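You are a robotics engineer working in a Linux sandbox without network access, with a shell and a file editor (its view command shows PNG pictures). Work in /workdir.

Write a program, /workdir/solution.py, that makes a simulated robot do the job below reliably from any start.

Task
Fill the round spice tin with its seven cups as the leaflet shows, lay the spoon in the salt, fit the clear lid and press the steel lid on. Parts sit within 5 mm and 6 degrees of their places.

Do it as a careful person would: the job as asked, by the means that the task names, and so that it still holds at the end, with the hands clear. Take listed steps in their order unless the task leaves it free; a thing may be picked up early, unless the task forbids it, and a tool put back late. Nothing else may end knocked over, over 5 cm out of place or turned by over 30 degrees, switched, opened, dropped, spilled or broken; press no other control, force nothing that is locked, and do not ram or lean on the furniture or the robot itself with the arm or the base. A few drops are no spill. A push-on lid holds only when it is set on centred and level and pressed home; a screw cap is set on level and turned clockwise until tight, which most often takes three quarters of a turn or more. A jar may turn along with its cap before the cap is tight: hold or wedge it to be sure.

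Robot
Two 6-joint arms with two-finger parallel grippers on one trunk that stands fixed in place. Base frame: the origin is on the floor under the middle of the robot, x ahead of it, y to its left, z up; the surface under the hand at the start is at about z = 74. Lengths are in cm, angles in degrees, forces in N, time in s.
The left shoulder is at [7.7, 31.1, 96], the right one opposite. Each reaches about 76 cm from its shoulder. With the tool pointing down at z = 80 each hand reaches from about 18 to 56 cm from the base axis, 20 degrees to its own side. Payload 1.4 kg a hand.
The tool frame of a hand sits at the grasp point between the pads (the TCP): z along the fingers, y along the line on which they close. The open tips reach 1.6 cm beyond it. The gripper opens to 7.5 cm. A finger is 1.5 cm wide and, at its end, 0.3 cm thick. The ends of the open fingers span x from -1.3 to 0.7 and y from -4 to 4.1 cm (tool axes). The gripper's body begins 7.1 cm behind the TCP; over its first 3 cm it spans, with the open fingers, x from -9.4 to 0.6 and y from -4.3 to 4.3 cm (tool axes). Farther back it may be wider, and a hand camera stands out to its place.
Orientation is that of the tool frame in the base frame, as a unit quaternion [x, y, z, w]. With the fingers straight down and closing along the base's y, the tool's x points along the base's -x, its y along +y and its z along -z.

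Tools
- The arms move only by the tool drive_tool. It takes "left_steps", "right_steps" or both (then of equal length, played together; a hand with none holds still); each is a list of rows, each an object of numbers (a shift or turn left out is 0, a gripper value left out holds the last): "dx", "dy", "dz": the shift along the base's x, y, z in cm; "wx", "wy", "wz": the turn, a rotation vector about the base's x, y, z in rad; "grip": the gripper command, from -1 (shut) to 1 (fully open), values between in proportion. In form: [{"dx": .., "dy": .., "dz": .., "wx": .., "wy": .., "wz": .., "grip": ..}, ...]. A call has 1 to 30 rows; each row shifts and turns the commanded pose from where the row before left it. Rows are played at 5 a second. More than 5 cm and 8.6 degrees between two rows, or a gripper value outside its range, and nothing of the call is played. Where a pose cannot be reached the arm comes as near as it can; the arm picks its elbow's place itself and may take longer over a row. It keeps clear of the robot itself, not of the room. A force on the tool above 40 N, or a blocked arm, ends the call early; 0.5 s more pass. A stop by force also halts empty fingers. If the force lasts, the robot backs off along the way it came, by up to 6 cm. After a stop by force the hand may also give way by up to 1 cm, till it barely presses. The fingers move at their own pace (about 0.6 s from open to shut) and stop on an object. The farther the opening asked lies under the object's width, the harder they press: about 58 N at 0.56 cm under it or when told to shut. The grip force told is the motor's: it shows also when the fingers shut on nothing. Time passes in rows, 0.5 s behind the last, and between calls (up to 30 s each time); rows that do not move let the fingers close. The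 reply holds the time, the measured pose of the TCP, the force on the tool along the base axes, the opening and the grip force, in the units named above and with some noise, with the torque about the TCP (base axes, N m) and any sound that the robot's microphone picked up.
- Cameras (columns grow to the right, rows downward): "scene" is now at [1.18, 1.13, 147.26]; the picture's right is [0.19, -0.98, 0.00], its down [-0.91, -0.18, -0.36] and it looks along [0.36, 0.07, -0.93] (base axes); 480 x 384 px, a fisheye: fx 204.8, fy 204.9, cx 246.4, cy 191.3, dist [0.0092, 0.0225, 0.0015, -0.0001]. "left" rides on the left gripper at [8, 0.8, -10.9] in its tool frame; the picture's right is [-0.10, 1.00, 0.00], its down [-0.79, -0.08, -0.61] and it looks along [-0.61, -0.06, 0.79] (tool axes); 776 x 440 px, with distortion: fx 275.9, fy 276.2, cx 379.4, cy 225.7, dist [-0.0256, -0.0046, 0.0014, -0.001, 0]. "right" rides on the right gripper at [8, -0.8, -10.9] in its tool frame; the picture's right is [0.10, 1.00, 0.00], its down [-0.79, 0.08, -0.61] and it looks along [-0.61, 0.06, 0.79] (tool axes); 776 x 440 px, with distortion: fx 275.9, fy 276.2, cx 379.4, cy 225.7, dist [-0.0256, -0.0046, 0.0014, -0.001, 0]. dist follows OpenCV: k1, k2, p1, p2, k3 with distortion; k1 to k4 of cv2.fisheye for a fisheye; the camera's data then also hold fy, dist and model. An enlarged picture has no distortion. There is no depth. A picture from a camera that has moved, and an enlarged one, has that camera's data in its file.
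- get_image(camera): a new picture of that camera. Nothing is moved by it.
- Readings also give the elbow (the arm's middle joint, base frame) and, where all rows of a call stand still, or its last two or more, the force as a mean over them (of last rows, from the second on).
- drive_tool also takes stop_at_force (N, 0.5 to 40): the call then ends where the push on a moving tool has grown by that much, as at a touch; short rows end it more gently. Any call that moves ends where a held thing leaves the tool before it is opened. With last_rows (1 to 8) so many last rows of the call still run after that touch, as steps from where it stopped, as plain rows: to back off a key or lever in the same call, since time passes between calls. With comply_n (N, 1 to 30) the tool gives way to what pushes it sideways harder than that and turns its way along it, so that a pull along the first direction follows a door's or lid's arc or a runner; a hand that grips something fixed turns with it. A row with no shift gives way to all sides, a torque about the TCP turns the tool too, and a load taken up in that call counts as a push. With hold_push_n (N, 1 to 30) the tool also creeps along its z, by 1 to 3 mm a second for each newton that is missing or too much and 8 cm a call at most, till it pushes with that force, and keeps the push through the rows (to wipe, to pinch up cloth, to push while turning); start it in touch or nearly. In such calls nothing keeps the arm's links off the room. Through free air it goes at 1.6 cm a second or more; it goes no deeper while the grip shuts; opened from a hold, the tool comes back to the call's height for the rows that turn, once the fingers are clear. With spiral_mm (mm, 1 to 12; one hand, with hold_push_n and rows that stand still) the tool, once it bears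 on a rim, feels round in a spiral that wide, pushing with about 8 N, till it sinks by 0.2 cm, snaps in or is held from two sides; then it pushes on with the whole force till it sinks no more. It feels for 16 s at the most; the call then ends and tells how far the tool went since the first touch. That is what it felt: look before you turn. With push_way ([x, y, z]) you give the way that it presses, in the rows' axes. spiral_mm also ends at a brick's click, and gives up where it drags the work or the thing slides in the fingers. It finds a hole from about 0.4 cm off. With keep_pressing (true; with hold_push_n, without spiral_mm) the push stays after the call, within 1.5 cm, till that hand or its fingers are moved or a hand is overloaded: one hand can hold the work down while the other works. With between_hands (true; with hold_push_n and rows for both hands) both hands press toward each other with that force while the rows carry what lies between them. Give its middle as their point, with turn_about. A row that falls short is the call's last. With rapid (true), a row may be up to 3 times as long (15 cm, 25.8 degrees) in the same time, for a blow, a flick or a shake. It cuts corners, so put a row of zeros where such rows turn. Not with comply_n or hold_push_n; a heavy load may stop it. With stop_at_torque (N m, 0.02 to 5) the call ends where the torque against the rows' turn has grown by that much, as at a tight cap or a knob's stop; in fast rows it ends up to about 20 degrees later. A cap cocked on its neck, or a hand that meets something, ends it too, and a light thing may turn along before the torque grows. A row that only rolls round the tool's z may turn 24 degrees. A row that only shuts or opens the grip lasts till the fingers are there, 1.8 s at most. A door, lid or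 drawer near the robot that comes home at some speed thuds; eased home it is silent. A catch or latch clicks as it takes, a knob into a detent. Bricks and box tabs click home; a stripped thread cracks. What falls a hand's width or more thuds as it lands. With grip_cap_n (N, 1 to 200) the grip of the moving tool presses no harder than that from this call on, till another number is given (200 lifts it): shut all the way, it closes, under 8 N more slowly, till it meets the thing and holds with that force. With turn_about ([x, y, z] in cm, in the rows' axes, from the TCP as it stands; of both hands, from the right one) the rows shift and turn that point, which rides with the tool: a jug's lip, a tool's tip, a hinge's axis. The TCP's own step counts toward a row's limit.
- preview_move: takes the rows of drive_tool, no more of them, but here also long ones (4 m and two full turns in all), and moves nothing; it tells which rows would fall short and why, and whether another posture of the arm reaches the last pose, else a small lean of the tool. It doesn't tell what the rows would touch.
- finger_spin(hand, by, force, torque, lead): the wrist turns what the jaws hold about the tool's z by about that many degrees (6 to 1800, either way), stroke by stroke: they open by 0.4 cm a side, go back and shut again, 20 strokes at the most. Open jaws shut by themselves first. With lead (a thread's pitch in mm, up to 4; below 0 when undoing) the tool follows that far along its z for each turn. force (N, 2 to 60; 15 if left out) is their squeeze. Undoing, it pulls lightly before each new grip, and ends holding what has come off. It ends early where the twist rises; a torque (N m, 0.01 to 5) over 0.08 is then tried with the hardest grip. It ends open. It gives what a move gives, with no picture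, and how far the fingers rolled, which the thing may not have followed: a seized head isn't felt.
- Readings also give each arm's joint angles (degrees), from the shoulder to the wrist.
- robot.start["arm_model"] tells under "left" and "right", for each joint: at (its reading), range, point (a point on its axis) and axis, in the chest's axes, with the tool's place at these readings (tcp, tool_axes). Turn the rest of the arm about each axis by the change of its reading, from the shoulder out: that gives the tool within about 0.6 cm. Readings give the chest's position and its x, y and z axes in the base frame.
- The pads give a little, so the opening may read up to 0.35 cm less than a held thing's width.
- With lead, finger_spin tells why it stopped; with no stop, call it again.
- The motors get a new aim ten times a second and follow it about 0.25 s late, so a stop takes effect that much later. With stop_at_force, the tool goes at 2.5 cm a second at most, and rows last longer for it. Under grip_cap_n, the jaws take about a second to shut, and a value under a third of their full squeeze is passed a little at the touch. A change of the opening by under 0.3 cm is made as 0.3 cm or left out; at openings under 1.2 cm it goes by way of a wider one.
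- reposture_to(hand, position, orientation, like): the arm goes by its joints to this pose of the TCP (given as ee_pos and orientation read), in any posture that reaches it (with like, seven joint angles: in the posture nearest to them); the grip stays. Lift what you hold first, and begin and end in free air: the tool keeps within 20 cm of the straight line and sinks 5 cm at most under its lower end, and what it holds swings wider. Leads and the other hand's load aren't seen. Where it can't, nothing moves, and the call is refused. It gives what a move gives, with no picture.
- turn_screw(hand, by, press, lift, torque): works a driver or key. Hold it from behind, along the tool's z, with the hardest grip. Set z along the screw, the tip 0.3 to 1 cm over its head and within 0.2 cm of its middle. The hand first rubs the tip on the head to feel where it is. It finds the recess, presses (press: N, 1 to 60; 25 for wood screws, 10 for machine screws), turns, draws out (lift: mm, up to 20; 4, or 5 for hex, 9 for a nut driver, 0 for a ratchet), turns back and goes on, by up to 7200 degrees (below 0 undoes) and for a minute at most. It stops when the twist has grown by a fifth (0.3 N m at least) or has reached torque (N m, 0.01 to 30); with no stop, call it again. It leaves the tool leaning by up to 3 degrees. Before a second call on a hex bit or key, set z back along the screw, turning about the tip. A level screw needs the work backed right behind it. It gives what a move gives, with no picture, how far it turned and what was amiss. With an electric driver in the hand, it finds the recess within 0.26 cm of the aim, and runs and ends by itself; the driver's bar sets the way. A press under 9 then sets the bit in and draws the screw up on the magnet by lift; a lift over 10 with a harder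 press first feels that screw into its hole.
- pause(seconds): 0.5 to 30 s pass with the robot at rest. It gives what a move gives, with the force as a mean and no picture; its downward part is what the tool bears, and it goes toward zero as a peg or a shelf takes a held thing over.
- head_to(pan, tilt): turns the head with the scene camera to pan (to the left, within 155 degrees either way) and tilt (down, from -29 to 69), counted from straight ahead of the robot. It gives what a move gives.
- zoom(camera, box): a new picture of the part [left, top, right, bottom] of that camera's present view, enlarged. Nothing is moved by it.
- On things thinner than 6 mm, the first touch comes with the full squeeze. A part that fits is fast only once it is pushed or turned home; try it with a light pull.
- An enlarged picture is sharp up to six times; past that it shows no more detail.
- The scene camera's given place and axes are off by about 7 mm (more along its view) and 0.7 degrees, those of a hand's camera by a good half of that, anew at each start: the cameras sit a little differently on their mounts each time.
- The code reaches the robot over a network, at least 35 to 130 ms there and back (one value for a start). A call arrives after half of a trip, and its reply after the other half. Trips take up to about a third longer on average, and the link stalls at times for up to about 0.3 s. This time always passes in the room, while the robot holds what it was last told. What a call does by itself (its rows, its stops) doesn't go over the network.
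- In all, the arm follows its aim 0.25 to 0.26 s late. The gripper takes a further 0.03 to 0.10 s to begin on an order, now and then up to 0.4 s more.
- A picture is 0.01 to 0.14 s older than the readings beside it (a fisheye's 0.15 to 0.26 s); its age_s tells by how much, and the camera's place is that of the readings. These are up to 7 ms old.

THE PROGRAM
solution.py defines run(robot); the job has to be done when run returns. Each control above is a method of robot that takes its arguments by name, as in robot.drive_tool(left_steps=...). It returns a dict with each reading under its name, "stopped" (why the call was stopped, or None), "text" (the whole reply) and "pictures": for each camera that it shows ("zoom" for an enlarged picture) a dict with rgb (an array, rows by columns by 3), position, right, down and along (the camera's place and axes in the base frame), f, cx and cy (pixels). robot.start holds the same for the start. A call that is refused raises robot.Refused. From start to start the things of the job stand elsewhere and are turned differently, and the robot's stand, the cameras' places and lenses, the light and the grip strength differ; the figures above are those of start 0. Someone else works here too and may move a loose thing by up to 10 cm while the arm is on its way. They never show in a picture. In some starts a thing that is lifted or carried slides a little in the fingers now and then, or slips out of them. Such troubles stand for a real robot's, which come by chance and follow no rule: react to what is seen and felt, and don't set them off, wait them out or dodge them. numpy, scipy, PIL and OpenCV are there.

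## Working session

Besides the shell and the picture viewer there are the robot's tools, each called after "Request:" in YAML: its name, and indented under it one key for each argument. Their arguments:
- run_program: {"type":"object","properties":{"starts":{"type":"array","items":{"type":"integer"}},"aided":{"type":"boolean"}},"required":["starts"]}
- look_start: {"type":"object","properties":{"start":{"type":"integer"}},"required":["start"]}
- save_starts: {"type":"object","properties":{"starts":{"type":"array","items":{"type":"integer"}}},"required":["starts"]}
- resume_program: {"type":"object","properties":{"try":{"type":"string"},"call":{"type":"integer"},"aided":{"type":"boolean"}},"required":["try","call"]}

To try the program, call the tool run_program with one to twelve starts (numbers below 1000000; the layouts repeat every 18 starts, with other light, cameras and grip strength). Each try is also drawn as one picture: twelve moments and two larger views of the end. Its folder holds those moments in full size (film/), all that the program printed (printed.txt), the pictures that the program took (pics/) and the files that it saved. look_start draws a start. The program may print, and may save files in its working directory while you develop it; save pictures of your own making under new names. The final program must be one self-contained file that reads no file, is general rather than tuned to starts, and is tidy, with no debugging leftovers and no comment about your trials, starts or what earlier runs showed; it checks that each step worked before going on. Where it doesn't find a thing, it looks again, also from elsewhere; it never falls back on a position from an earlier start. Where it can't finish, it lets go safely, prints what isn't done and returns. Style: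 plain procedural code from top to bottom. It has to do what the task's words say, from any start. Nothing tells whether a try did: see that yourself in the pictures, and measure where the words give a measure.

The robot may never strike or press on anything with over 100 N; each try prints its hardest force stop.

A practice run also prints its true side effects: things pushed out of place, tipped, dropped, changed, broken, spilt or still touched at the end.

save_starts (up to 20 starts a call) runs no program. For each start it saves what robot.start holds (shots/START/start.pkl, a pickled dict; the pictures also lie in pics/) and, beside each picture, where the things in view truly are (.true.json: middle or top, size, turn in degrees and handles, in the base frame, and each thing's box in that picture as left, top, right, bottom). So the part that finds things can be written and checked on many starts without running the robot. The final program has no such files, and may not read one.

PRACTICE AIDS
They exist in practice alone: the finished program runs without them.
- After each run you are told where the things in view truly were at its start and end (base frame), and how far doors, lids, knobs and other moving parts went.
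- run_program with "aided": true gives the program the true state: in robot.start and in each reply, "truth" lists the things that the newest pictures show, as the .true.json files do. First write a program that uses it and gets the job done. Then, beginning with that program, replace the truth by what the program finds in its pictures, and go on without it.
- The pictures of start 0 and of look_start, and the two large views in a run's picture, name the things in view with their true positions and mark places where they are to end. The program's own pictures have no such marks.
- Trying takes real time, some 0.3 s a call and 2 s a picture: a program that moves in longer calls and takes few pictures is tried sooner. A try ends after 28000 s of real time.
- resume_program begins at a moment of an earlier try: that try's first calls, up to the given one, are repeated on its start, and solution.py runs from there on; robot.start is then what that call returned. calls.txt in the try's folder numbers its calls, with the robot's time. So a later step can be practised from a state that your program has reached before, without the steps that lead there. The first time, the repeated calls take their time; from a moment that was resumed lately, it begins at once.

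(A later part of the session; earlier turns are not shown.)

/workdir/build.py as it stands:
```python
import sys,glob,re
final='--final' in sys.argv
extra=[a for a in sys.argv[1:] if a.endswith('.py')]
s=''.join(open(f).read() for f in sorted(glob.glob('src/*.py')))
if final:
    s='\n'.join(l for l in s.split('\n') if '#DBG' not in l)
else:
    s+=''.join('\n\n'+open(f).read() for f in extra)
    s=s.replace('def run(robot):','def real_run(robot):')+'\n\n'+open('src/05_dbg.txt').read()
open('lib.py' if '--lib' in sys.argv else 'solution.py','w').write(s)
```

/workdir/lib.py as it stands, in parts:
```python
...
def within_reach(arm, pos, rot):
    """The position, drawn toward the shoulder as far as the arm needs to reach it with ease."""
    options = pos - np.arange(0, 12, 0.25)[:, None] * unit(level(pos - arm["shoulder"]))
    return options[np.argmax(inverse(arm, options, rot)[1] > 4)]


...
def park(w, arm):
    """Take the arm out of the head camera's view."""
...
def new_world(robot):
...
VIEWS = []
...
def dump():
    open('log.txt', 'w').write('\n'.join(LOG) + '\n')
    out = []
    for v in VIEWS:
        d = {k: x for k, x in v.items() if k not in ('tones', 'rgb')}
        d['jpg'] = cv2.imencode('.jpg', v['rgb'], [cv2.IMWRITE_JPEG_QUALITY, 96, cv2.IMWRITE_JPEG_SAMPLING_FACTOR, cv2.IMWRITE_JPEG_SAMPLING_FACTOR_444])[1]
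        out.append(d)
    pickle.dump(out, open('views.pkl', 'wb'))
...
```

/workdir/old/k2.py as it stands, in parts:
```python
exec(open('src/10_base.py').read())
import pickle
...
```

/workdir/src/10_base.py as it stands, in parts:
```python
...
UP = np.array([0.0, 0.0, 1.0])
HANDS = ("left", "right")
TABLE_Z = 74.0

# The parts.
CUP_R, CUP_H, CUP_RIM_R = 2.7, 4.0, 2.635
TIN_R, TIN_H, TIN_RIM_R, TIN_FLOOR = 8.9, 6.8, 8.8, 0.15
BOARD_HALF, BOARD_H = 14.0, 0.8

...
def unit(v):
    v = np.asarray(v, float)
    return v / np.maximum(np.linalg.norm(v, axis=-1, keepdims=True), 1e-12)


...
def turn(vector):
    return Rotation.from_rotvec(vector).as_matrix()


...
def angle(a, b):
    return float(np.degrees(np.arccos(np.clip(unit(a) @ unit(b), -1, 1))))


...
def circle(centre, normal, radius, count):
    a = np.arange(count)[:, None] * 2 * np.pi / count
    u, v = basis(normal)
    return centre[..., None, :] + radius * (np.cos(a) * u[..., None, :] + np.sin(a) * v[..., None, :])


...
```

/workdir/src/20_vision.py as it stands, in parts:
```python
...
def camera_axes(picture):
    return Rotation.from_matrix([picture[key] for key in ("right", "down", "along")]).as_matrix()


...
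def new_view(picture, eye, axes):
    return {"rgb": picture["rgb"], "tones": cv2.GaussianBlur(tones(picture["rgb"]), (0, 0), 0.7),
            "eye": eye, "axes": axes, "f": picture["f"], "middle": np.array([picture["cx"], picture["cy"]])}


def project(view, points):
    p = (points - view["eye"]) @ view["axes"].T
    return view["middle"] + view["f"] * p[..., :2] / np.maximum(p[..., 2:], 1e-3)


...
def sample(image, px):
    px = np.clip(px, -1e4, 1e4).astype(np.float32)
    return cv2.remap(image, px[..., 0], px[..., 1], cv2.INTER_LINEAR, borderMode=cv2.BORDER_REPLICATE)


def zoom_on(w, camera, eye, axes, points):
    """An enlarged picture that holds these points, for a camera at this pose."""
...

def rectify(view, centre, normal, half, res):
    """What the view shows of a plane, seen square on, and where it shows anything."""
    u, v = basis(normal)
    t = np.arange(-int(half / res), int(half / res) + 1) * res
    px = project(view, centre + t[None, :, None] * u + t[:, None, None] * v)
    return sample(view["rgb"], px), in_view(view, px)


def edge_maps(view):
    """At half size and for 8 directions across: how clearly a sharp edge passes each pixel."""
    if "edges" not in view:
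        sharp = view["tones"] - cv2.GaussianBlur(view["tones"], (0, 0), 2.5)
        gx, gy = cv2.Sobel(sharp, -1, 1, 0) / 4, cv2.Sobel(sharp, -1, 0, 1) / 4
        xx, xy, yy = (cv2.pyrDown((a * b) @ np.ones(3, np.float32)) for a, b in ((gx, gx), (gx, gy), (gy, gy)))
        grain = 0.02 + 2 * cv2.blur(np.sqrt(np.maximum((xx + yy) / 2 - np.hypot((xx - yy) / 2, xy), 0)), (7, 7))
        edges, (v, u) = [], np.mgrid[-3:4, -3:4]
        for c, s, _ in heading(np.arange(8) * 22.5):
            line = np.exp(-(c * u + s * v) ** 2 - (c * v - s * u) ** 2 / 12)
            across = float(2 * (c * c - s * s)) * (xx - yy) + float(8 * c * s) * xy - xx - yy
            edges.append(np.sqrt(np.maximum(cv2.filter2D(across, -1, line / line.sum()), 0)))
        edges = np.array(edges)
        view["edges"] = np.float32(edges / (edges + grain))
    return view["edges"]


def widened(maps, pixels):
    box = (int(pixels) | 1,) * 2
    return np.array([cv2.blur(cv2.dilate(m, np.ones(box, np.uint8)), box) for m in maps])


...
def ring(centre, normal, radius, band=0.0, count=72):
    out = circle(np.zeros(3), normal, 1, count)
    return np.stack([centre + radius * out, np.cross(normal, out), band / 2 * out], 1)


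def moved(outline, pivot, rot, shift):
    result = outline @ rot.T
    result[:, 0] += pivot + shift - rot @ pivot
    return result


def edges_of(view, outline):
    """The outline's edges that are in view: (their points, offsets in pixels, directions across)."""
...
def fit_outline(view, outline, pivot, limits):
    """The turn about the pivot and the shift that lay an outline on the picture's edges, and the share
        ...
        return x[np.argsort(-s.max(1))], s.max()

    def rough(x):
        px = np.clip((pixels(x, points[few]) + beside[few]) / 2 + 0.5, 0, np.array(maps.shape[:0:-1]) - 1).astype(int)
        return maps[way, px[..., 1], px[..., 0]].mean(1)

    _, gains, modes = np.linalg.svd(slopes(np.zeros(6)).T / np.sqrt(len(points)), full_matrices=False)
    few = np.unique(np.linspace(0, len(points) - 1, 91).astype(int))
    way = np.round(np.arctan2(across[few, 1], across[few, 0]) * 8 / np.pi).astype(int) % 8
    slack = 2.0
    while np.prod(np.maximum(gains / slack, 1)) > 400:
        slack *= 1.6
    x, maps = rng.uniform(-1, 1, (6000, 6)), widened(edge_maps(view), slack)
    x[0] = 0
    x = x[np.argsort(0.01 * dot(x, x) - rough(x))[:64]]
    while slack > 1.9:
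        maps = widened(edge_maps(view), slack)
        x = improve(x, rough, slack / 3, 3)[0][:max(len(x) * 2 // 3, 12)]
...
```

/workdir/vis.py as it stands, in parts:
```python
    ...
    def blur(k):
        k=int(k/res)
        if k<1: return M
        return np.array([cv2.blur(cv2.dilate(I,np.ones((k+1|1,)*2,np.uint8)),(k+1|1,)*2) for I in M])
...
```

View /tmp/a.png

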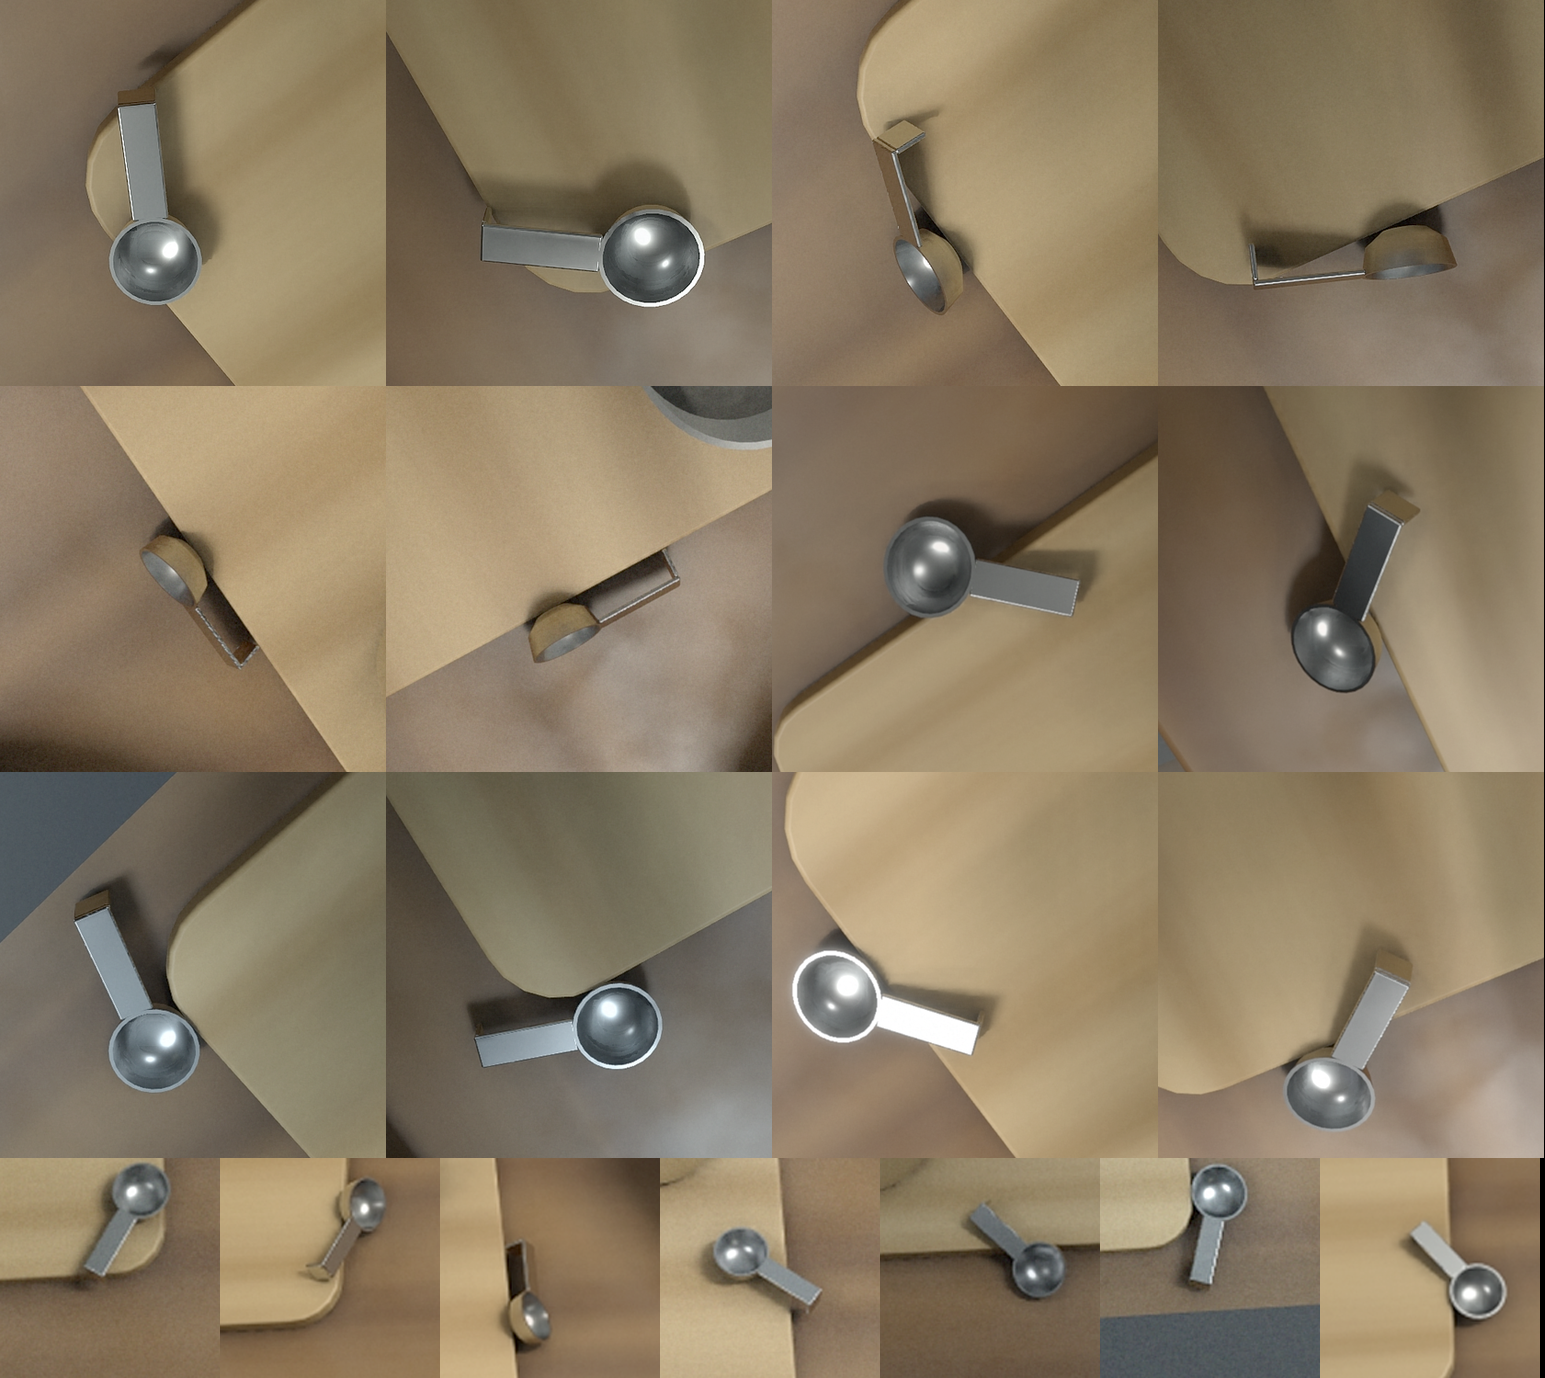

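```bash
cd /workdir && python3 - <<'EOF'
s=open('src/20_vision.py').read()
a=s.index('def rectify'); b=s.index('def edge_maps')
s=s[:a]+'''def cropped(view, points):
    px = project(view, points)
    left, top = np.clip(px.min(0), 0, np.array(view["rgb"].shape[1::-1]) - 16).astype(int)
    right, bottom = np.maximum(px.max(0), [left + 16, top + 16]).astype(int)
    return dict({key: view[key] for key in ("eye", "axes", "f")}, middle=view["middle"] - [left, top],
                **{key: view[key][top:bottom, left:right] for key in ("rgb", "tones")})


def tone_at(view, points):
    return np.median(sample(view["tones"], project(view, points)[None])[0], 0)


'''+s[b:]
s=s.replace('''def moved(outline''','''def line(a, b, count):
    return np.array([[a + (b - a) * (k + 0.5) / count, unit(b - a), np.zeros(3)] for k in range(count)])


def moved(outline''')
open('src/20_vision.py','w').write(s)
s=open('src/10_base.py').read()
a=s.index('CUP_R, CUP_H'); b=s.index('BOARD_HALF')
s=s[:a]+'''CUP_R, CUP_H, CUP_WALL = 2.7, 4.0, 0.14
TIN_R, TIN_H, TIN_WALL, TIN_FLOOR = 8.86, 6.8, 0.11, 0.3
'''+s[b:]
open('src/10_base.py','w').write(s)
EOF
cat > src/25_survey.py <<'EOF'


# ---------------------------------------------------------------- the head camera
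# A thing is a dict with its "centre" (for a round one, that of its rim) and its turn "rot".

def new_thing(kind, centre, rot=np.eye(3)):
    return {"kind": kind, "centre": np.array(centre, float), "rot": rot}


def square(half):
    side = line(np.array([half, 2 - half, 0]), np.array([half, half - 2, 0]), 20)
    return np.concatenate([side @ turn(k * np.pi / 2 * UP).T for k in range(4)])


OUTLINES = {"cup": ring(np.zeros(3), UP, CUP_R - CUP_WALL / 2, CUP_WALL, 60),
            "tin": ring(np.zeros(3), UP, TIN_R - TIN_WALL / 2, TIN_WALL, 150),
            "clear lid": ring(np.zeros(3), UP, 8.2, 0.5, 120),
            "steel lid": ring(np.zeros(3), UP, 9.0, 0.0, 180),
            "board": square(BOARD_HALF)}


def outline_of(thing):
    return moved(OUTLINES[thing["kind"]], np.zeros(3), thing["rot"], thing["centre"])


def around(thing, margin):
    """Points round a thing that a picture of it must hold."""
    points = outline_of(thing)[::3, 0]
    return (points[:, None] + margin * np.r_[np.eye(3), -np.eye(3)]).reshape(-1, 3)


def fit_thing(view, thing, limits):
    rot, shift, cover = fit_outline(view, outline_of(thing), thing["centre"], limits)
    return dict(thing, centre=thing["centre"] + shift, rot=rot @ thing["rot"], cover=cover)


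def scene_view(w, points):
    head = w["lens"]["scene"]
    picture = zoom_on(w, "scene", head["position"], camera_axes(head), points)
    VIEWS.append(new_view(picture, picture["position"], camera_axes(picture))); return VIEWS[-1]  #DBG
    return new_view(picture, picture["position"], camera_axes(picture))


def plan_view(eye, views):
    """The whole table, as a camera at the head's place would show it looking straight down."""
    x, y = np.mgrid[SURVEY_X[1]:SURVEY_X[0]:-0.09, SURVEY_Y[1]:SURVEY_Y[0]:-0.09]
    points, rgb = np.stack([x, y, 0 * x + 77], -1), np.zeros(x.shape + (3,), np.uint8)
    inmost = np.full(x.shape, -1e9)
    for view in views:
        px = project(view, points)
        inside = np.minimum(px, np.array(view["rgb"].shape[1::-1]) - px).min(-1)
        rgb[inside > inmost] = sample(view["rgb"], px)[inside > inmost]
        inmost = np.maximum(inside, inmost)
    picture = {"rgb": rgb, "f": (eye[2] - 77) / 0.09,
               "cx": (SURVEY_Y[1] - eye[1]) / 0.09, "cy": (SURVEY_X[1] - eye[0]) / 0.09}
    return new_view(picture, eye, -np.eye(3)[[1, 0, 2]])


def at_height(view, px, z):
    """The point at this height that a pixel shows."""
    ray = np.r_[(px - view["middle"]) / view["f"], 1] @ view["axes"]
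    return view["eye"] + ray * (z - view["eye"][2]) / ray[2]


def likely_places(plan, kind, z, turns, slack, count):
    """Where in the plan view a thing's outline, in one of these turns, meets most edges."""
    maps, middle, scores = widened(edge_maps(plan), slack), np.array([45, 10, z]), []
    maps = maps - 0.5 * np.array([cv2.blur(m, (21, 21)) for m in maps])
    pad = np.pad(maps, ((0, 0), (130, 130), (130, 130)))
    for rot in turns:
        outline = outline_of(new_thing(kind, middle, rot))
        points, _, across = edges_of(plan, outline[::max(len(outline) // 40, 1)] * [[1], [1], [0]])
        spots = np.round((project(plan, points) - project(plan, middle)) / 2).astype(int) + 130
        scores.append(sum(pad[way, v:v + maps.shape[1], u:u + maps.shape[2]]
                          for way, (u, v) in zip(way_of(across), spots)) / len(spots))
    best, found = np.max(scores, 0), []
    for _ in range(count):
        v, u = np.unravel_index(best.argmax(), best.shape)
        found.append(new_thing(kind, at_height(plan, 2 * np.array([u, v]), z), turns[np.argmax([s[v, u] for s in scores])]))
        found[-1]["score"] = best[v, u]  #DBG
        cv2.circle(best, (int(u), int(v)), 18, -1, -1)
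    return found


def tilt_of(thing):
    return angle(thing["rot"][:, 2], UP)


def spice_tone(view, cup):
    return tone_at(view, np.concatenate([circle(cup["centre"], cup["rot"][:, 2], r, 24) for r in (0.6, 1.2, 1.8)]))
EOF
python3 - <<'EOF'
s=open('/workdir/src/20_vision.py').read()
s=s.replace('''    way = np.round(np.arctan2(across[few, 1], across[few, 0]) * 8 / np.pi).astype(int) % 8
    slack = 2.0''','''    way, slack = way_of(across[few]), 2.0''')
s=s.replace('''def widened(''','''def way_of(across):
    return np.round(np.arctan2(across[:, 1], across[:, 0]) * 8 / np.pi).astype(int) % 8


def widened(''')
open('/workdir/src/20_vision.py','w').write(s)
s=open('/workdir/src/10_base.py').read()
s=s.replace("TABLE_Z = 74.0\n","TABLE_Z = 74.0\nSURVEY_X, SURVEY_Y = (12, 84), (-88, 56)\n")
open('/workdir/src/10_base.py','w').write(s)
EOF
cat > x3.py <<'EOF'
def run(robot):
    w = new_world(robot)
    robot.head_to(pan=-3, tilt=56)
    for h in HANDS: park(w, w[h])
    r = robot.get_image(camera='scene'); w['lens']['scene'] = r['pictures']['scene']
    for x in (12, 48):
        for y in (-88, -52, -16, 20):
            scene_view(w, np.array([[x + a, y + b, 77.] for a in (-1, 18, 37) for b in (-1, 18, 37)]))
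    T = {t['name']: t for t in r['truth']}
    for n, h in (('little spice spoon', 4), ('round spice tin', 11), ('clear inner lid', 11), ('spice tin lid', 11)):
        scene_view(w, circle(np.array(T[n]['centre']), UP, h, 16))
    c = np.array(T['round spice tin']['centre']) + [29, 0, 10]
    scene_view(w, c + np.array([[-12, -24, -13], [-12, 24, -13], [3, 24, 14], [3, -24, 14]]))
    pickle.dump(T, open('truth.pkl', 'wb'))
EOF
python3 build.py x3.py && python3 -c "import solution"
```

```text
(no output)
```

Request:
run_program:
  starts: [1,3,4,5,10,11,14,15,16,17,20,24]
  aided: true

```text
start 1: the program ran to its end; ended at 14 s after 18 calls; force stops 0; side effects: none; picture: runs/013_start1/film.png
truly, at the start (base frame, cm): round spice tin middle [49.1, -12.8, 77.4], turned -84.0 degrees; salt cup middle [34.3, 18.3, 76.5], turned -48.0 degrees; turmeric cup middle [47.7, 31.9, 76.5], turned 2.0 degrees; chilli cup middle [66.3, 16.6, 76.4], turned -93.0 degrees; fennel cup middle [59.0, 7.5, 76.8], turned -90.0 degrees; mustard cup middle [57.6, 28.3, 76.8], turned -30.0 degrees; coriander cup middle [50.7, 19.7, 76.8], turned 88.0 degrees; cumin cup middle [59.0, 16.5, 76.8], turned -90.0 degrees; little spice spoon middle [40.2, 5.7, 75.2], turned -105.0 degrees; clear inner lid middle [47.0, -58.9, 75.5], turned -140.0 degrees; spice tin lid middle [53.8, -33.9, 76.1], turned -179.0 degrees; square beech board middle [50.0, 16.5, 74.4], turned -90.0 degrees; grey drying mat middle [52.9, -44.2, 74.2], turned -92.0 degrees
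truly, at the end (base frame, cm): round spice tin middle [49.1, -12.8, 77.4], turned -84.0 degrees; salt cup middle [34.3, 18.3, 76.5], turned -48.0 degrees; turmeric cup middle [47.7, 31.9, 76.5], turned 2.0 degrees; chilli cup middle [66.3, 16.6, 76.4], turned -93.0 degrees; fennel cup middle [59.0, 7.5, 76.8], turned -90.0 degrees; mustard cup middle [57.6, 28.3, 76.8], turned -30.0 degrees; coriander cup middle [50.7, 19.7, 76.8], turned 88.0 degrees; cumin cup middle [59.0, 16.5, 76.8], turned -90.0 degrees; little spice spoon middle [40.2, 5.7, 75.2], turned -105.0 degrees; clear inner lid middle [47.0, -58.9, 75.5], turned -140.0 degrees; spice tin lid middle [53.8, -33.9, 76.1], turned -179.0 degrees; grey drying mat middle [52.9, -44.2, 74.2], turned -92.0 degrees

start 3: the program ran to its end; ended at 14 s after 17 calls; force stops 0; side effects: none; picture: runs/013_start3/film.png
truly, at the start (base frame, cm): round spice tin middle [43.5, -2.0, 77.4], turned -90.0 degrees; salt cup middle [40.0, 17.5, 76.8], turned -90.0 degrees; turmeric cup middle [29.5, 27.7, 76.8], turned 2.0 degrees; chilli cup middle [58.4, 36.9, 76.0], turned -141.0 degrees; fennel cup middle [49.0, 17.5, 76.8], turned -90.0 degrees; mustard cup middle [37.0, 41.7, 76.5], turned 172.0 degrees; coriander cup middle [27.6, 42.9, 76.4], turned -69.0 degrees; cumin cup middle [58.4, 24.2, 76.0], turned 138.0 degrees; little spice spoon middle [34.4, 17.5, 75.2], turned -90.0 degrees; clear inner lid middle [37.0, -45.9, 75.5], turned 67.0 degrees; spice tin lid middle [42.9, -24.3, 76.1], turned 86.0 degrees; grey drying mat middle [37.6, -32.5, 74.2], turned -94.0 degrees; square beech board middle [40.0, 26.5, 74.4], turned -90.0 degrees
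truly, at the end (base frame, cm): round spice tin middle [43.5, -2.0, 77.4], turned -90.0 degrees; salt cup middle [40.0, 17.5, 76.8], turned -90.0 degrees; turmeric cup middle [29.5, 27.7, 76.8], turned 2.0 degrees; chilli cup middle [58.4, 36.9, 76.0], turned -141.0 degrees; fennel cup middle [49.0, 17.5, 76.8], turned -90.0 degrees; mustard cup middle [37.0, 41.7, 76.5], turned 172.0 degrees; coriander cup middle [27.6, 42.9, 76.4], turned -69.0 degrees; cumin cup middle [58.4, 24.2, 76.0], turned 138.0 degrees; little spice spoon middle [34.4, 17.5, 75.2], turned -90.0 degrees; clear inner lid middle [37.0, -45.9, 75.5], turned 67.0 degrees; spice tin lid middle [42.9, -24.3, 76.1], turned 86.0 degrees; grey drying mat middle [37.6, -32.5, 74.2], turned -94.0 degrees; square beech board middle [40.0, 26.5, 74.4], turned -90.0 degrees

start 4: the program ran to its end; ended at 9 s after 17 calls; force stops 0; side effects: none; picture: runs/013_start4/film.png
truly, at the start (base frame, cm): round spice tin middle [43.5, -7.0, 77.4], turned -90.0 degrees; salt cup middle [25.2, 21.7, 76.6], turned 74.0 degrees; turmeric cup middle [49.9, 37.2, 76.5], turned -21.0 degrees; chilli cup middle [56.2, 28.6, 76.4], turned -114.0 degrees; fennel cup middle [49.0, 12.5, 76.8], turned -90.0 degrees; mustard cup middle [30.2, 32.1, 76.8], turned -147.0 degrees; coriander cup middle [38.8, 21.2, 76.8], turned 44.0 degrees; cumin cup middle [57.4, 14.9, 76.0], turned -79.0 degrees; little spice spoon middle [30.2, 6.4, 75.0], turned -117.0 degrees; clear inner lid middle [30.8, -51.6, 75.5], turned 17.0 degrees; spice tin lid middle [44.8, -28.9, 76.1], turned 94.0 degrees; grey drying mat middle [40.7, -37.8, 74.2], turned -86.0 degrees; square beech board middle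 [40.0, 21.5, 74.4], turned -90.0 degrees
truly, at the end (base frame, cm): round spice tin middle [43.5, -7.0, 77.4], turned -90.0 degrees; salt cup middle [25.2, 21.7, 76.6], turned 74.0 degrees; turmeric cup middle [49.9, 37.2, 76.5], turned -21.0 degrees; chilli cup middle [56.2, 28.6, 76.4], turned -114.0 degrees; fennel cup middle [49.0, 12.5, 76.8], turned -90.0 degrees; mustard cup middle [30.2, 32.1, 76.8], turned -147.0 degrees; coriander cup middle [38.8, 21.2, 76.8], turned 44.0 degrees; cumin cup middle [57.4, 14.9, 76.0], turned -79.0 degrees; little spice spoon middle [30.2, 6.4, 75.0], turned -117.0 degrees; clear inner lid middle [30.8, -51.6, 75.5], turned 17.0 degrees; spice tin lid middle [44.8, -28.9, 76.1], turned 94.0 degrees; grey drying mat middle [40.7, -37.8, 74.2], turned -86.0 degrees

start 5: the program ran to its end; ended at 14 s after 18 calls; force stops 0; side effects: none; picture: runs/013_start5/film.png
truly, at the start (base frame, cm): round spice tin middle [51.3, -13.3, 77.4], turned -85.0 degrees; salt cup middle [39.3, 0.8, 76.5], turned 168.0 degrees; turmeric cup middle [38.3, 19.4, 76.8], turned 0.0 degrees; chilli cup middle [65.1, 26.8, 76.6], turned -36.0 degrees; fennel cup middle [59.0, 7.5, 76.8], turned -90.0 degrees; mustard cup middle [39.8, 29.1, 76.8], turned 52.0 degrees; coriander cup middle [49.7, 20.9, 76.8], turned 39.0 degrees; cumin cup middle [66.2, 16.0, 76.4], turned 127.0 degrees; little spice spoon middle [50.5, 9.7, 75.2], turned -30.0 degrees; clear inner lid middle [52.4, -57.7, 75.5], turned -178.0 degrees; spice tin lid middle [57.1, -37.8, 76.1], turned 81.0 degrees; grey drying mat middle [51.0, -45.4, 74.2], turned -99.0 degrees; square beech board middle [50.0, 16.5, 74.4], turned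 -90.0 degrees
truly, at the end (base frame, cm): round spice tin middle [51.3, -13.3, 77.4], turned -85.0 degrees; salt cup middle [39.3, 0.8, 76.5], turned 168.0 degrees; turmeric cup middle [38.3, 19.4, 76.8], turned 0.0 degrees; chilli cup middle [65.1, 26.8, 76.6], turned -36.0 degrees; fennel cup middle [59.0, 7.5, 76.8], turned -90.0 degrees; mustard cup middle [39.8, 29.1, 76.8], turned 52.0 degrees; coriander cup middle [49.7, 20.9, 76.8], turned 39.0 degrees; cumin cup middle [66.2, 16.0, 76.4], turned 127.0 degrees; little spice spoon middle [50.5, 9.7, 75.2], turned -30.0 degrees; clear inner lid middle [52.4, -57.7, 75.5], turned -178.0 degrees; spice tin lid middle [57.1, -37.8, 76.1], turned 81.0 degrees; grey drying mat middle [51.0, -45.4, 74.2], turned -99.0 degrees

start 10: the program ran to its end; ended at 14 s after 18 calls; force stops 0; side effects: none; picture: runs/013_start10/film.png
truly, at the start (base frame, cm): round spice tin middle [35.4, -14.4, 77.4], turned -83.0 degrees; salt cup middle [32.6, 1.7, 76.6], turned -6.0 degrees; turmeric cup middle [23.1, 15.4, 76.8], turned 154.0 degrees; chilli cup middle [44.0, 25.5, 76.8], turned -90.0 degrees; fennel cup middle [44.0, 7.5, 76.8], turned -90.0 degrees; mustard cup middle [25.4, 29.8, 76.8], turned -132.0 degrees; coriander cup middle [34.1, 23.0, 76.8], turned 93.0 degrees; cumin cup middle [44.0, 16.5, 76.8], turned -90.0 degrees; little spice spoon middle [20.1, 3.9, 75.0], turned 152.0 degrees; clear inner lid middle [28.6, -58.4, 75.5], turned 85.0 degrees; spice tin lid middle [41.6, -40.2, 76.1], turned 82.0 degrees; grey drying mat middle [35.7, -48.0, 74.2], turned -98.0 degrees; spice tin leaflet middle [69.3, -15.4, 87.3], turned -96.0 degrees; square beech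 board middle [35.0, 16.5, 74.4], turned -90.0 degrees
truly, at the end (base frame, cm): round spice tin middle [35.4, -14.4, 77.4], turned -83.0 degrees; salt cup middle [32.6, 1.7, 76.6], turned -6.0 degrees; turmeric cup middle [23.1, 15.4, 76.8], turned 154.0 degrees; chilli cup middle [44.0, 25.5, 76.8], turned -90.0 degrees; fennel cup middle [44.0, 7.5, 76.8], turned -90.0 degrees; mustard cup middle [25.4, 29.8, 76.8], turned -132.0 degrees; coriander cup middle [34.1, 23.0, 76.8], turned 93.0 degrees; cumin cup middle [44.0, 16.5, 76.8], turned -90.0 degrees; little spice spoon middle [20.1, 3.9, 75.0], turned 152.0 degrees; clear inner lid middle [28.6, -58.4, 75.5], turned 85.0 degrees; spice tin lid middle [41.6, -40.2, 76.1], turned 82.0 degrees; grey drying mat middle [35.7, -48.0, 74.2], turned -98.0 degrees

start 11: the program ran to its end; ended at 19 s after 19 calls; force stops 0; side effects: none; picture: runs/013_start11/film.png
truly, at the start (base frame, cm): round spice tin middle [42.2, -7.8, 77.4], turned -90.0 degrees; salt cup middle [45.1, 13.9, 76.8], turned 178.0 degrees; turmeric cup middle [30.4, 37.0, 76.5], turned 118.0 degrees; chilli cup middle [55.4, 28.9, 76.5], turned 22.0 degrees; fennel cup middle [59.2, 17.0, 76.0], turned -157.0 degrees; mustard cup middle [44.2, 38.4, 76.0], turned 91.0 degrees; coriander cup middle [31.3, 20.5, 76.8], turned -26.0 degrees; cumin cup middle [49.0, 21.5, 76.8], turned -90.0 degrees; little spice spoon middle [32.8, 11.5, 75.2], turned -128.0 degrees; clear inner lid middle [41.3, -52.6, 75.5], turned 168.0 degrees; spice tin lid middle [46.3, -30.6, 76.1], turned 93.0 degrees; square beech board middle [40.0, 21.5, 74.4], turned -90.0 degrees; grey drying mat middle [42.0, -39.3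, 74.2], turned -87.0 degrees; spice tin leaflet middle [71.9, -12.4, 87.3], turned -94.0 degrees
truly, at the end (base frame, cm): round spice tin middle [42.2, -7.8, 77.4], turned -90.0 degrees; salt cup middle [45.1, 13.9, 76.8], turned 178.0 degrees; turmeric cup middle [30.4, 37.0, 76.5], turned 118.0 degrees; chilli cup middle [55.4, 28.9, 76.5], turned 22.0 degrees; fennel cup middle [59.2, 17.0, 76.0], turned -157.0 degrees; mustard cup middle [44.2, 38.4, 76.0], turned 91.0 degrees; coriander cup middle [31.3, 20.5, 76.8], turned -26.0 degrees; cumin cup middle [49.0, 21.5, 76.8], turned -90.0 degrees; little spice spoon middle [32.8, 11.5, 75.2], turned -128.0 degrees; clear inner lid middle [41.3, -52.6, 75.5], turned 168.0 degrees; spice tin lid middle [46.3, -30.6, 76.1], turned 93.0 degrees; grey drying mat middle [42.0, -39.3, 74.2], turned -87.0 degrees

start 14: the program ran to its end; ended at 16 s after 18 calls; force stops 0; side effects: none; picture: runs/013_start14/film.png
truly, at the start (base frame, cm): round spice tin middle [48.5, -12.0, 77.4], turned -90.0 degrees; salt cup middle [45.0, 7.5, 76.8], turned -90.0 degrees; turmeric cup middle [44.0, 14.9, 76.8], turned -15.0 degrees; chilli cup middle [64.4, 12.3, 76.0], turned 76.0 degrees; fennel cup middle [54.0, 7.5, 76.8], turned -90.0 degrees; mustard cup middle [38.4, 31.2, 76.7], turned 94.0 degrees; coriander cup middle [48.0, 27.4, 76.8], turned -22.0 degrees; cumin cup middle [61.2, 26.1, 76.4], turned -12.0 degrees; little spice spoon middle [34.7, 0.2, 74.4], turned -91.0 degrees; clear inner lid middle [38.6, -61.5, 75.5], turned -74.0 degrees; spice tin lid middle [36.8, -36.4, 76.1], turned 37.0 degrees; square beech board middle [45.0, 16.5, 74.4], turned -90.0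 degrees
truly, at the end (base frame, cm): round spice tin middle [48.5, -12.0, 77.4], turned -90.0 degrees; salt cup middle [45.0, 7.5, 76.8], turned -90.0 degrees; turmeric cup middle [44.0, 14.9, 76.8], turned -15.0 degrees; chilli cup middle [64.4, 12.3, 76.0], turned 76.0 degrees; fennel cup middle [54.0, 7.5, 76.8], turned -90.0 degrees; mustard cup middle [38.4, 31.2, 76.7], turned 94.0 degrees; coriander cup middle [48.0, 27.4, 76.8], turned -22.0 degrees; cumin cup middle [61.2, 26.1, 76.4], turned -12.0 degrees; little spice spoon middle [34.7, 0.2, 74.4], turned -91.0 degrees; clear inner lid middle [38.6, -61.5, 75.5], turned -74.0 degrees; spice tin lid middle [36.8, -36.4, 76.1], turned 37.0 degrees; grey drying mat middle [46.9, -44.2, 74.2], turned -90.0 degrees

start 15: the program ran to its end; ended at 11 s after 17 calls; force stops 0; side effects: none; picture: runs/013_start15/film.png
truly, at the start (base frame, cm): round spice tin middle [50.5, -8.3, 77.4], turned -94.0 degrees; salt cup middle [46.1, 10.5, 76.8], turned 111.0 degrees; turmeric cup middle [44.2, 24.3, 76.8], turned -60.0 degrees; chilli cup middle [59.0, 30.5, 76.8], turned -90.0 degrees; fennel cup middle [59.0, 12.5, 76.8], turned -90.0 degrees; mustard cup middle [38.3, 33.8, 76.8], turned 51.0 degrees; coriander cup middle [50.6, 34.2, 76.8], turned 77.0 degrees; cumin cup middle [67.2, 21.3, 76.0], turned 179.0 degrees; little spice spoon middle [35.6, 11.6, 74.8], turned -64.0 degrees; clear inner lid middle [50.3, -55.6, 75.5], turned -148.0 degrees; spice tin lid middle [56.3, -30.9, 76.1], turned 88.0 degrees; grey drying mat middle [51.2, -39.2, 74.2], turned -92.0 degrees; square beech board middle [50.0, 21.5, 74.4], turned -90.0 degrees
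truly, at the end (base frame, cm): round spice tin middle [50.5, -8.3, 77.4], turned -94.0 degrees; salt cup middle [46.1, 10.5, 76.8], turned 111.0 degrees; turmeric cup middle [44.2, 24.3, 76.8], turned -60.0 degrees; chilli cup middle [59.0, 30.5, 76.8], turned -90.0 degrees; fennel cup middle [59.0, 12.5, 76.8], turned -90.0 degrees; mustard cup middle [38.3, 33.8, 76.8], turned 51.0 degrees; coriander cup middle [50.6, 34.2, 76.8], turned 77.0 degrees; cumin cup middle [67.2, 21.3, 76.0], turned 179.0 degrees; little spice spoon middle [35.6, 11.6, 74.8], turned -64.0 degrees; clear inner lid middle [50.3, -55.6, 75.5], turned -148.0 degrees; spice tin lid middle [56.3, -30.9, 76.1], turned 88.0 degrees; grey drying mat middle [51.2, -39.2, 74.2], turned -92.0 degrees

start 16: the program ran to its end; ended at 13 s after 17 calls; force stops 0; side effects: none; picture: runs/013_start16/film.png
truly, at the start (base frame, cm): round spice tin middle [43.5, -2.0, 77.4], turned -90.0 degrees; salt cup middle [40.0, 17.5, 76.8], turned -90.0 degrees; turmeric cup middle [31.0, 26.5, 76.8], turned -90.0 degrees; chilli cup middle [58.2, 33.4, 76.0], turned -98.0 degrees; fennel cup middle [49.0, 17.5, 76.8], turned -90.0 degrees; mustard cup middle [52.0, 42.1, 76.5], turned 122.0 degrees; coriander cup middle [41.5, 25.6, 76.8], turned 87.0 degrees; cumin cup middle [56.7, 24.4, 76.0], turned -158.0 degrees; little spice spoon middle [34.1, 14.2, 75.2], turned 76.0 degrees; clear inner lid middle [34.2, -47.6, 75.5], turned 66.0 degrees; spice tin lid middle [44.5, -24.3, 76.1], turned 88.0 degrees; square beech board middle [40.0, 26.5, 74.4], turned -90.0 degrees; grey drying mat middle [39.4, -32.6, 74.2], turned -92.0 degrees
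truly, at the end (base frame, cm): round spice tin middle [43.5, -2.0, 77.4], turned -90.0 degrees; salt cup middle [40.0, 17.5, 76.8], turned -90.0 degrees; turmeric cup middle [31.0, 26.5, 76.8], turned -90.0 degrees; chilli cup middle [58.2, 33.4, 76.0], turned -98.0 degrees; fennel cup middle [49.0, 17.5, 76.8], turned -90.0 degrees; mustard cup middle [52.0, 42.1, 76.5], turned 122.0 degrees; coriander cup middle [41.5, 25.6, 76.8], turned 87.0 degrees; cumin cup middle [56.7, 24.4, 76.0], turned -158.0 degrees; little spice spoon middle [34.1, 14.2, 75.2], turned 76.0 degrees; clear inner lid middle [34.2, -47.6, 75.5], turned 66.0 degrees; spice tin lid middle [44.5, -24.3, 76.1], turned 88.0 degrees; grey drying mat middle [39.4, -32.6, 74.2], turned -92.0 degrees; square beech board middle [40.0, 26.5, 74.4], turned -90.0 degrees

start 17: the program ran to its end; ended at 13 s after 18 calls; force stops 0; side effects: none; picture: runs/013_start17/film.png
truly, at the start (base frame, cm): round spice tin middle [48.5, -17.0, 77.4], turned -90.0 degrees; salt cup middle [45.1, 5.3, 76.8], turned -92.0 degrees; turmeric cup middle [36.0, 19.9, 76.8], turned -125.0 degrees; chilli cup middle [62.3, 12.6, 76.0], turned -126.0 degrees; fennel cup middle [54.1, 5.1, 76.8], turned -92.0 degrees; mustard cup middle [38.8, 28.2, 76.8], turned -53.0 degrees; coriander cup middle [46.2, 15.5, 76.8], turned -70.0 degrees; cumin cup middle [54.3, 14.1, 76.8], turned -92.0 degrees; little spice spoon middle [31.3, 2.4, 75.2], turned -124.0 degrees; clear inner lid middle [43.5, -64.2, 75.5], turned 134.0 degrees; spice tin lid middle [46.0, -37.8, 76.1], turned 175.0 degrees; grey drying mat middle [47.7, -46.8, 74.2], turned -88.0 degrees; square beech board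 middle [45.3, 14.3, 74.4], turned -92.0 degrees; spice tin leaflet middle [78.9, -17.0, 87.3], turned -85.0 degrees
truly, at the end (base frame, cm): round spice tin middle [48.5, -17.0, 77.4], turned -90.0 degrees; salt cup middle [45.1, 5.3, 76.8], turned -92.0 degrees; turmeric cup middle [36.0, 19.9, 76.8], turned -125.0 degrees; chilli cup middle [62.3, 12.6, 76.0], turned -126.0 degrees; fennel cup middle [54.1, 5.1, 76.8], turned -92.0 degrees; mustard cup middle [38.8, 28.2, 76.8], turned -53.0 degrees; coriander cup middle [46.2, 15.5, 76.8], turned -70.0 degrees; cumin cup middle [54.3, 14.1, 76.8], turned -92.0 degrees; little spice spoon middle [31.3, 2.4, 75.2], turned -124.0 degrees; clear inner lid middle [43.5, -64.2, 75.5], turned 134.0 degrees; spice tin lid middle [46.0, -37.8, 76.1], turned 175.0 degrees; grey drying mat middle [47.7, -46.8, 74.2], turned -88.0 degrees

start 20: the program ran to its end; ended at 10 s after 17 calls; force stops 0; side effects: none; picture: runs/013_start20/film.png
truly, at the start (base frame, cm): round spice tin middle [53.5, -2.0, 77.4], turned -90.0 degrees; salt cup middle [50.0, 17.5, 76.8], turned -90.0 degrees; turmeric cup middle [41.0, 26.5, 76.8], turned -90.0 degrees; chilli cup middle [59.0, 35.5, 76.8], turned -90.0 degrees; fennel cup middle [59.0, 17.5, 76.8], turned -90.0 degrees; mustard cup middle [52.9, 43.3, 76.0], turned -12.0 degrees; coriander cup middle [41.3, 40.3, 76.8], turned -9.0 degrees; cumin cup middle [63.4, 27.3, 76.8], turned -18.0 degrees; little spice spoon middle [39.7, 12.4, 75.0], turned 157.0 degrees; clear inner lid middle [39.8, -49.3, 75.5], turned 8.0 degrees; spice tin lid middle [54.7, -24.9, 76.1], turned 91.0 degrees; grey drying mat middle [50.1, -33.4,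 74.2], turned -89.0 degrees
truly, at the end (base frame, cm): round spice tin middle [53.5, -2.0, 77.4], turned -90.0 degrees; salt cup middle [50.0, 17.5, 76.8], turned -90.0 degrees; turmeric cup middle [41.0, 26.5, 76.8], turned -90.0 degrees; chilli cup middle [59.0, 35.5, 76.8], turned -90.0 degrees; fennel cup middle [59.0, 17.5, 76.8], turned -90.0 degrees; mustard cup middle [52.9, 43.3, 76.0], turned -12.0 degrees; coriander cup middle [41.3, 40.3, 76.8], turned -9.0 degrees; cumin cup middle [63.4, 27.3, 76.8], turned -18.0 degrees; little spice spoon middle [39.7, 12.4, 75.0], turned 157.0 degrees; clear inner lid middle [39.8, -49.3, 75.5], turned 8.0 degrees; spice tin lid middle [54.7, -24.9, 76.1], turned 91.0 degrees

start 24: the program ran to its end; ended at 14 s after 18 calls; force stops 0; side effects: none; picture: runs/013_start24/film.png
truly, at the start (base frame, cm): round spice tin middle [51.7, -24.2, 77.4], turned -88.0 degrees; salt cup middle [50.0, -2.5, 76.8], turned -90.0 degrees; turmeric cup middle [41.0, 6.5, 76.8], turned -90.0 degrees; chilli cup middle [68.3, 16.8, 76.0], turned -66.0 degrees; fennel cup middle [59.0, -2.5, 76.8], turned -90.0 degrees; mustard cup middle [58.5, 4.7, 76.8], turned -100.0 degrees; coriander cup middle [51.9, 12.9, 76.8], turned -102.0 degrees; cumin cup middle [68.9, 7.4, 76.0], turned 161.0 degrees; little spice spoon middle [44.4, -8.0, 74.7], turned -1.0 degrees; clear inner lid middle [50.5, -69.0, 75.5], turned 147.0 degrees; spice tin lid middle [56.0, -46.7, 76.1], turned 178.0 degrees; square beech board middle [50.0, 6.5, 74.4], turned -90.0 degrees
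truly, at the end (base frame, cm): round spice tin middle [51.7, -24.2, 77.4], turned -88.0 degrees; salt cup middle [50.0, -2.5, 76.8], turned -90.0 degrees; turmeric cup middle [41.0, 6.5, 76.8], turned -90.0 degrees; chilli cup middle [68.3, 16.8, 76.0], turned -66.0 degrees; fennel cup middle [59.0, -2.5, 76.8], turned -90.0 degrees; mustard cup middle [58.5, 4.7, 76.8], turned -100.0 degrees; coriander cup middle [51.9, 12.9, 76.8], turned -102.0 degrees; cumin cup middle [68.9, 7.4, 76.0], turned 161.0 degrees; little spice spoon middle [44.4, -8.0, 74.7], turned -1.0 degrees; clear inner lid middle [50.5, -69.0, 75.5], turned 147.0 degrees; spice tin lid middle [56.0, -46.7, 76.1], turned 178.0 degrees
```

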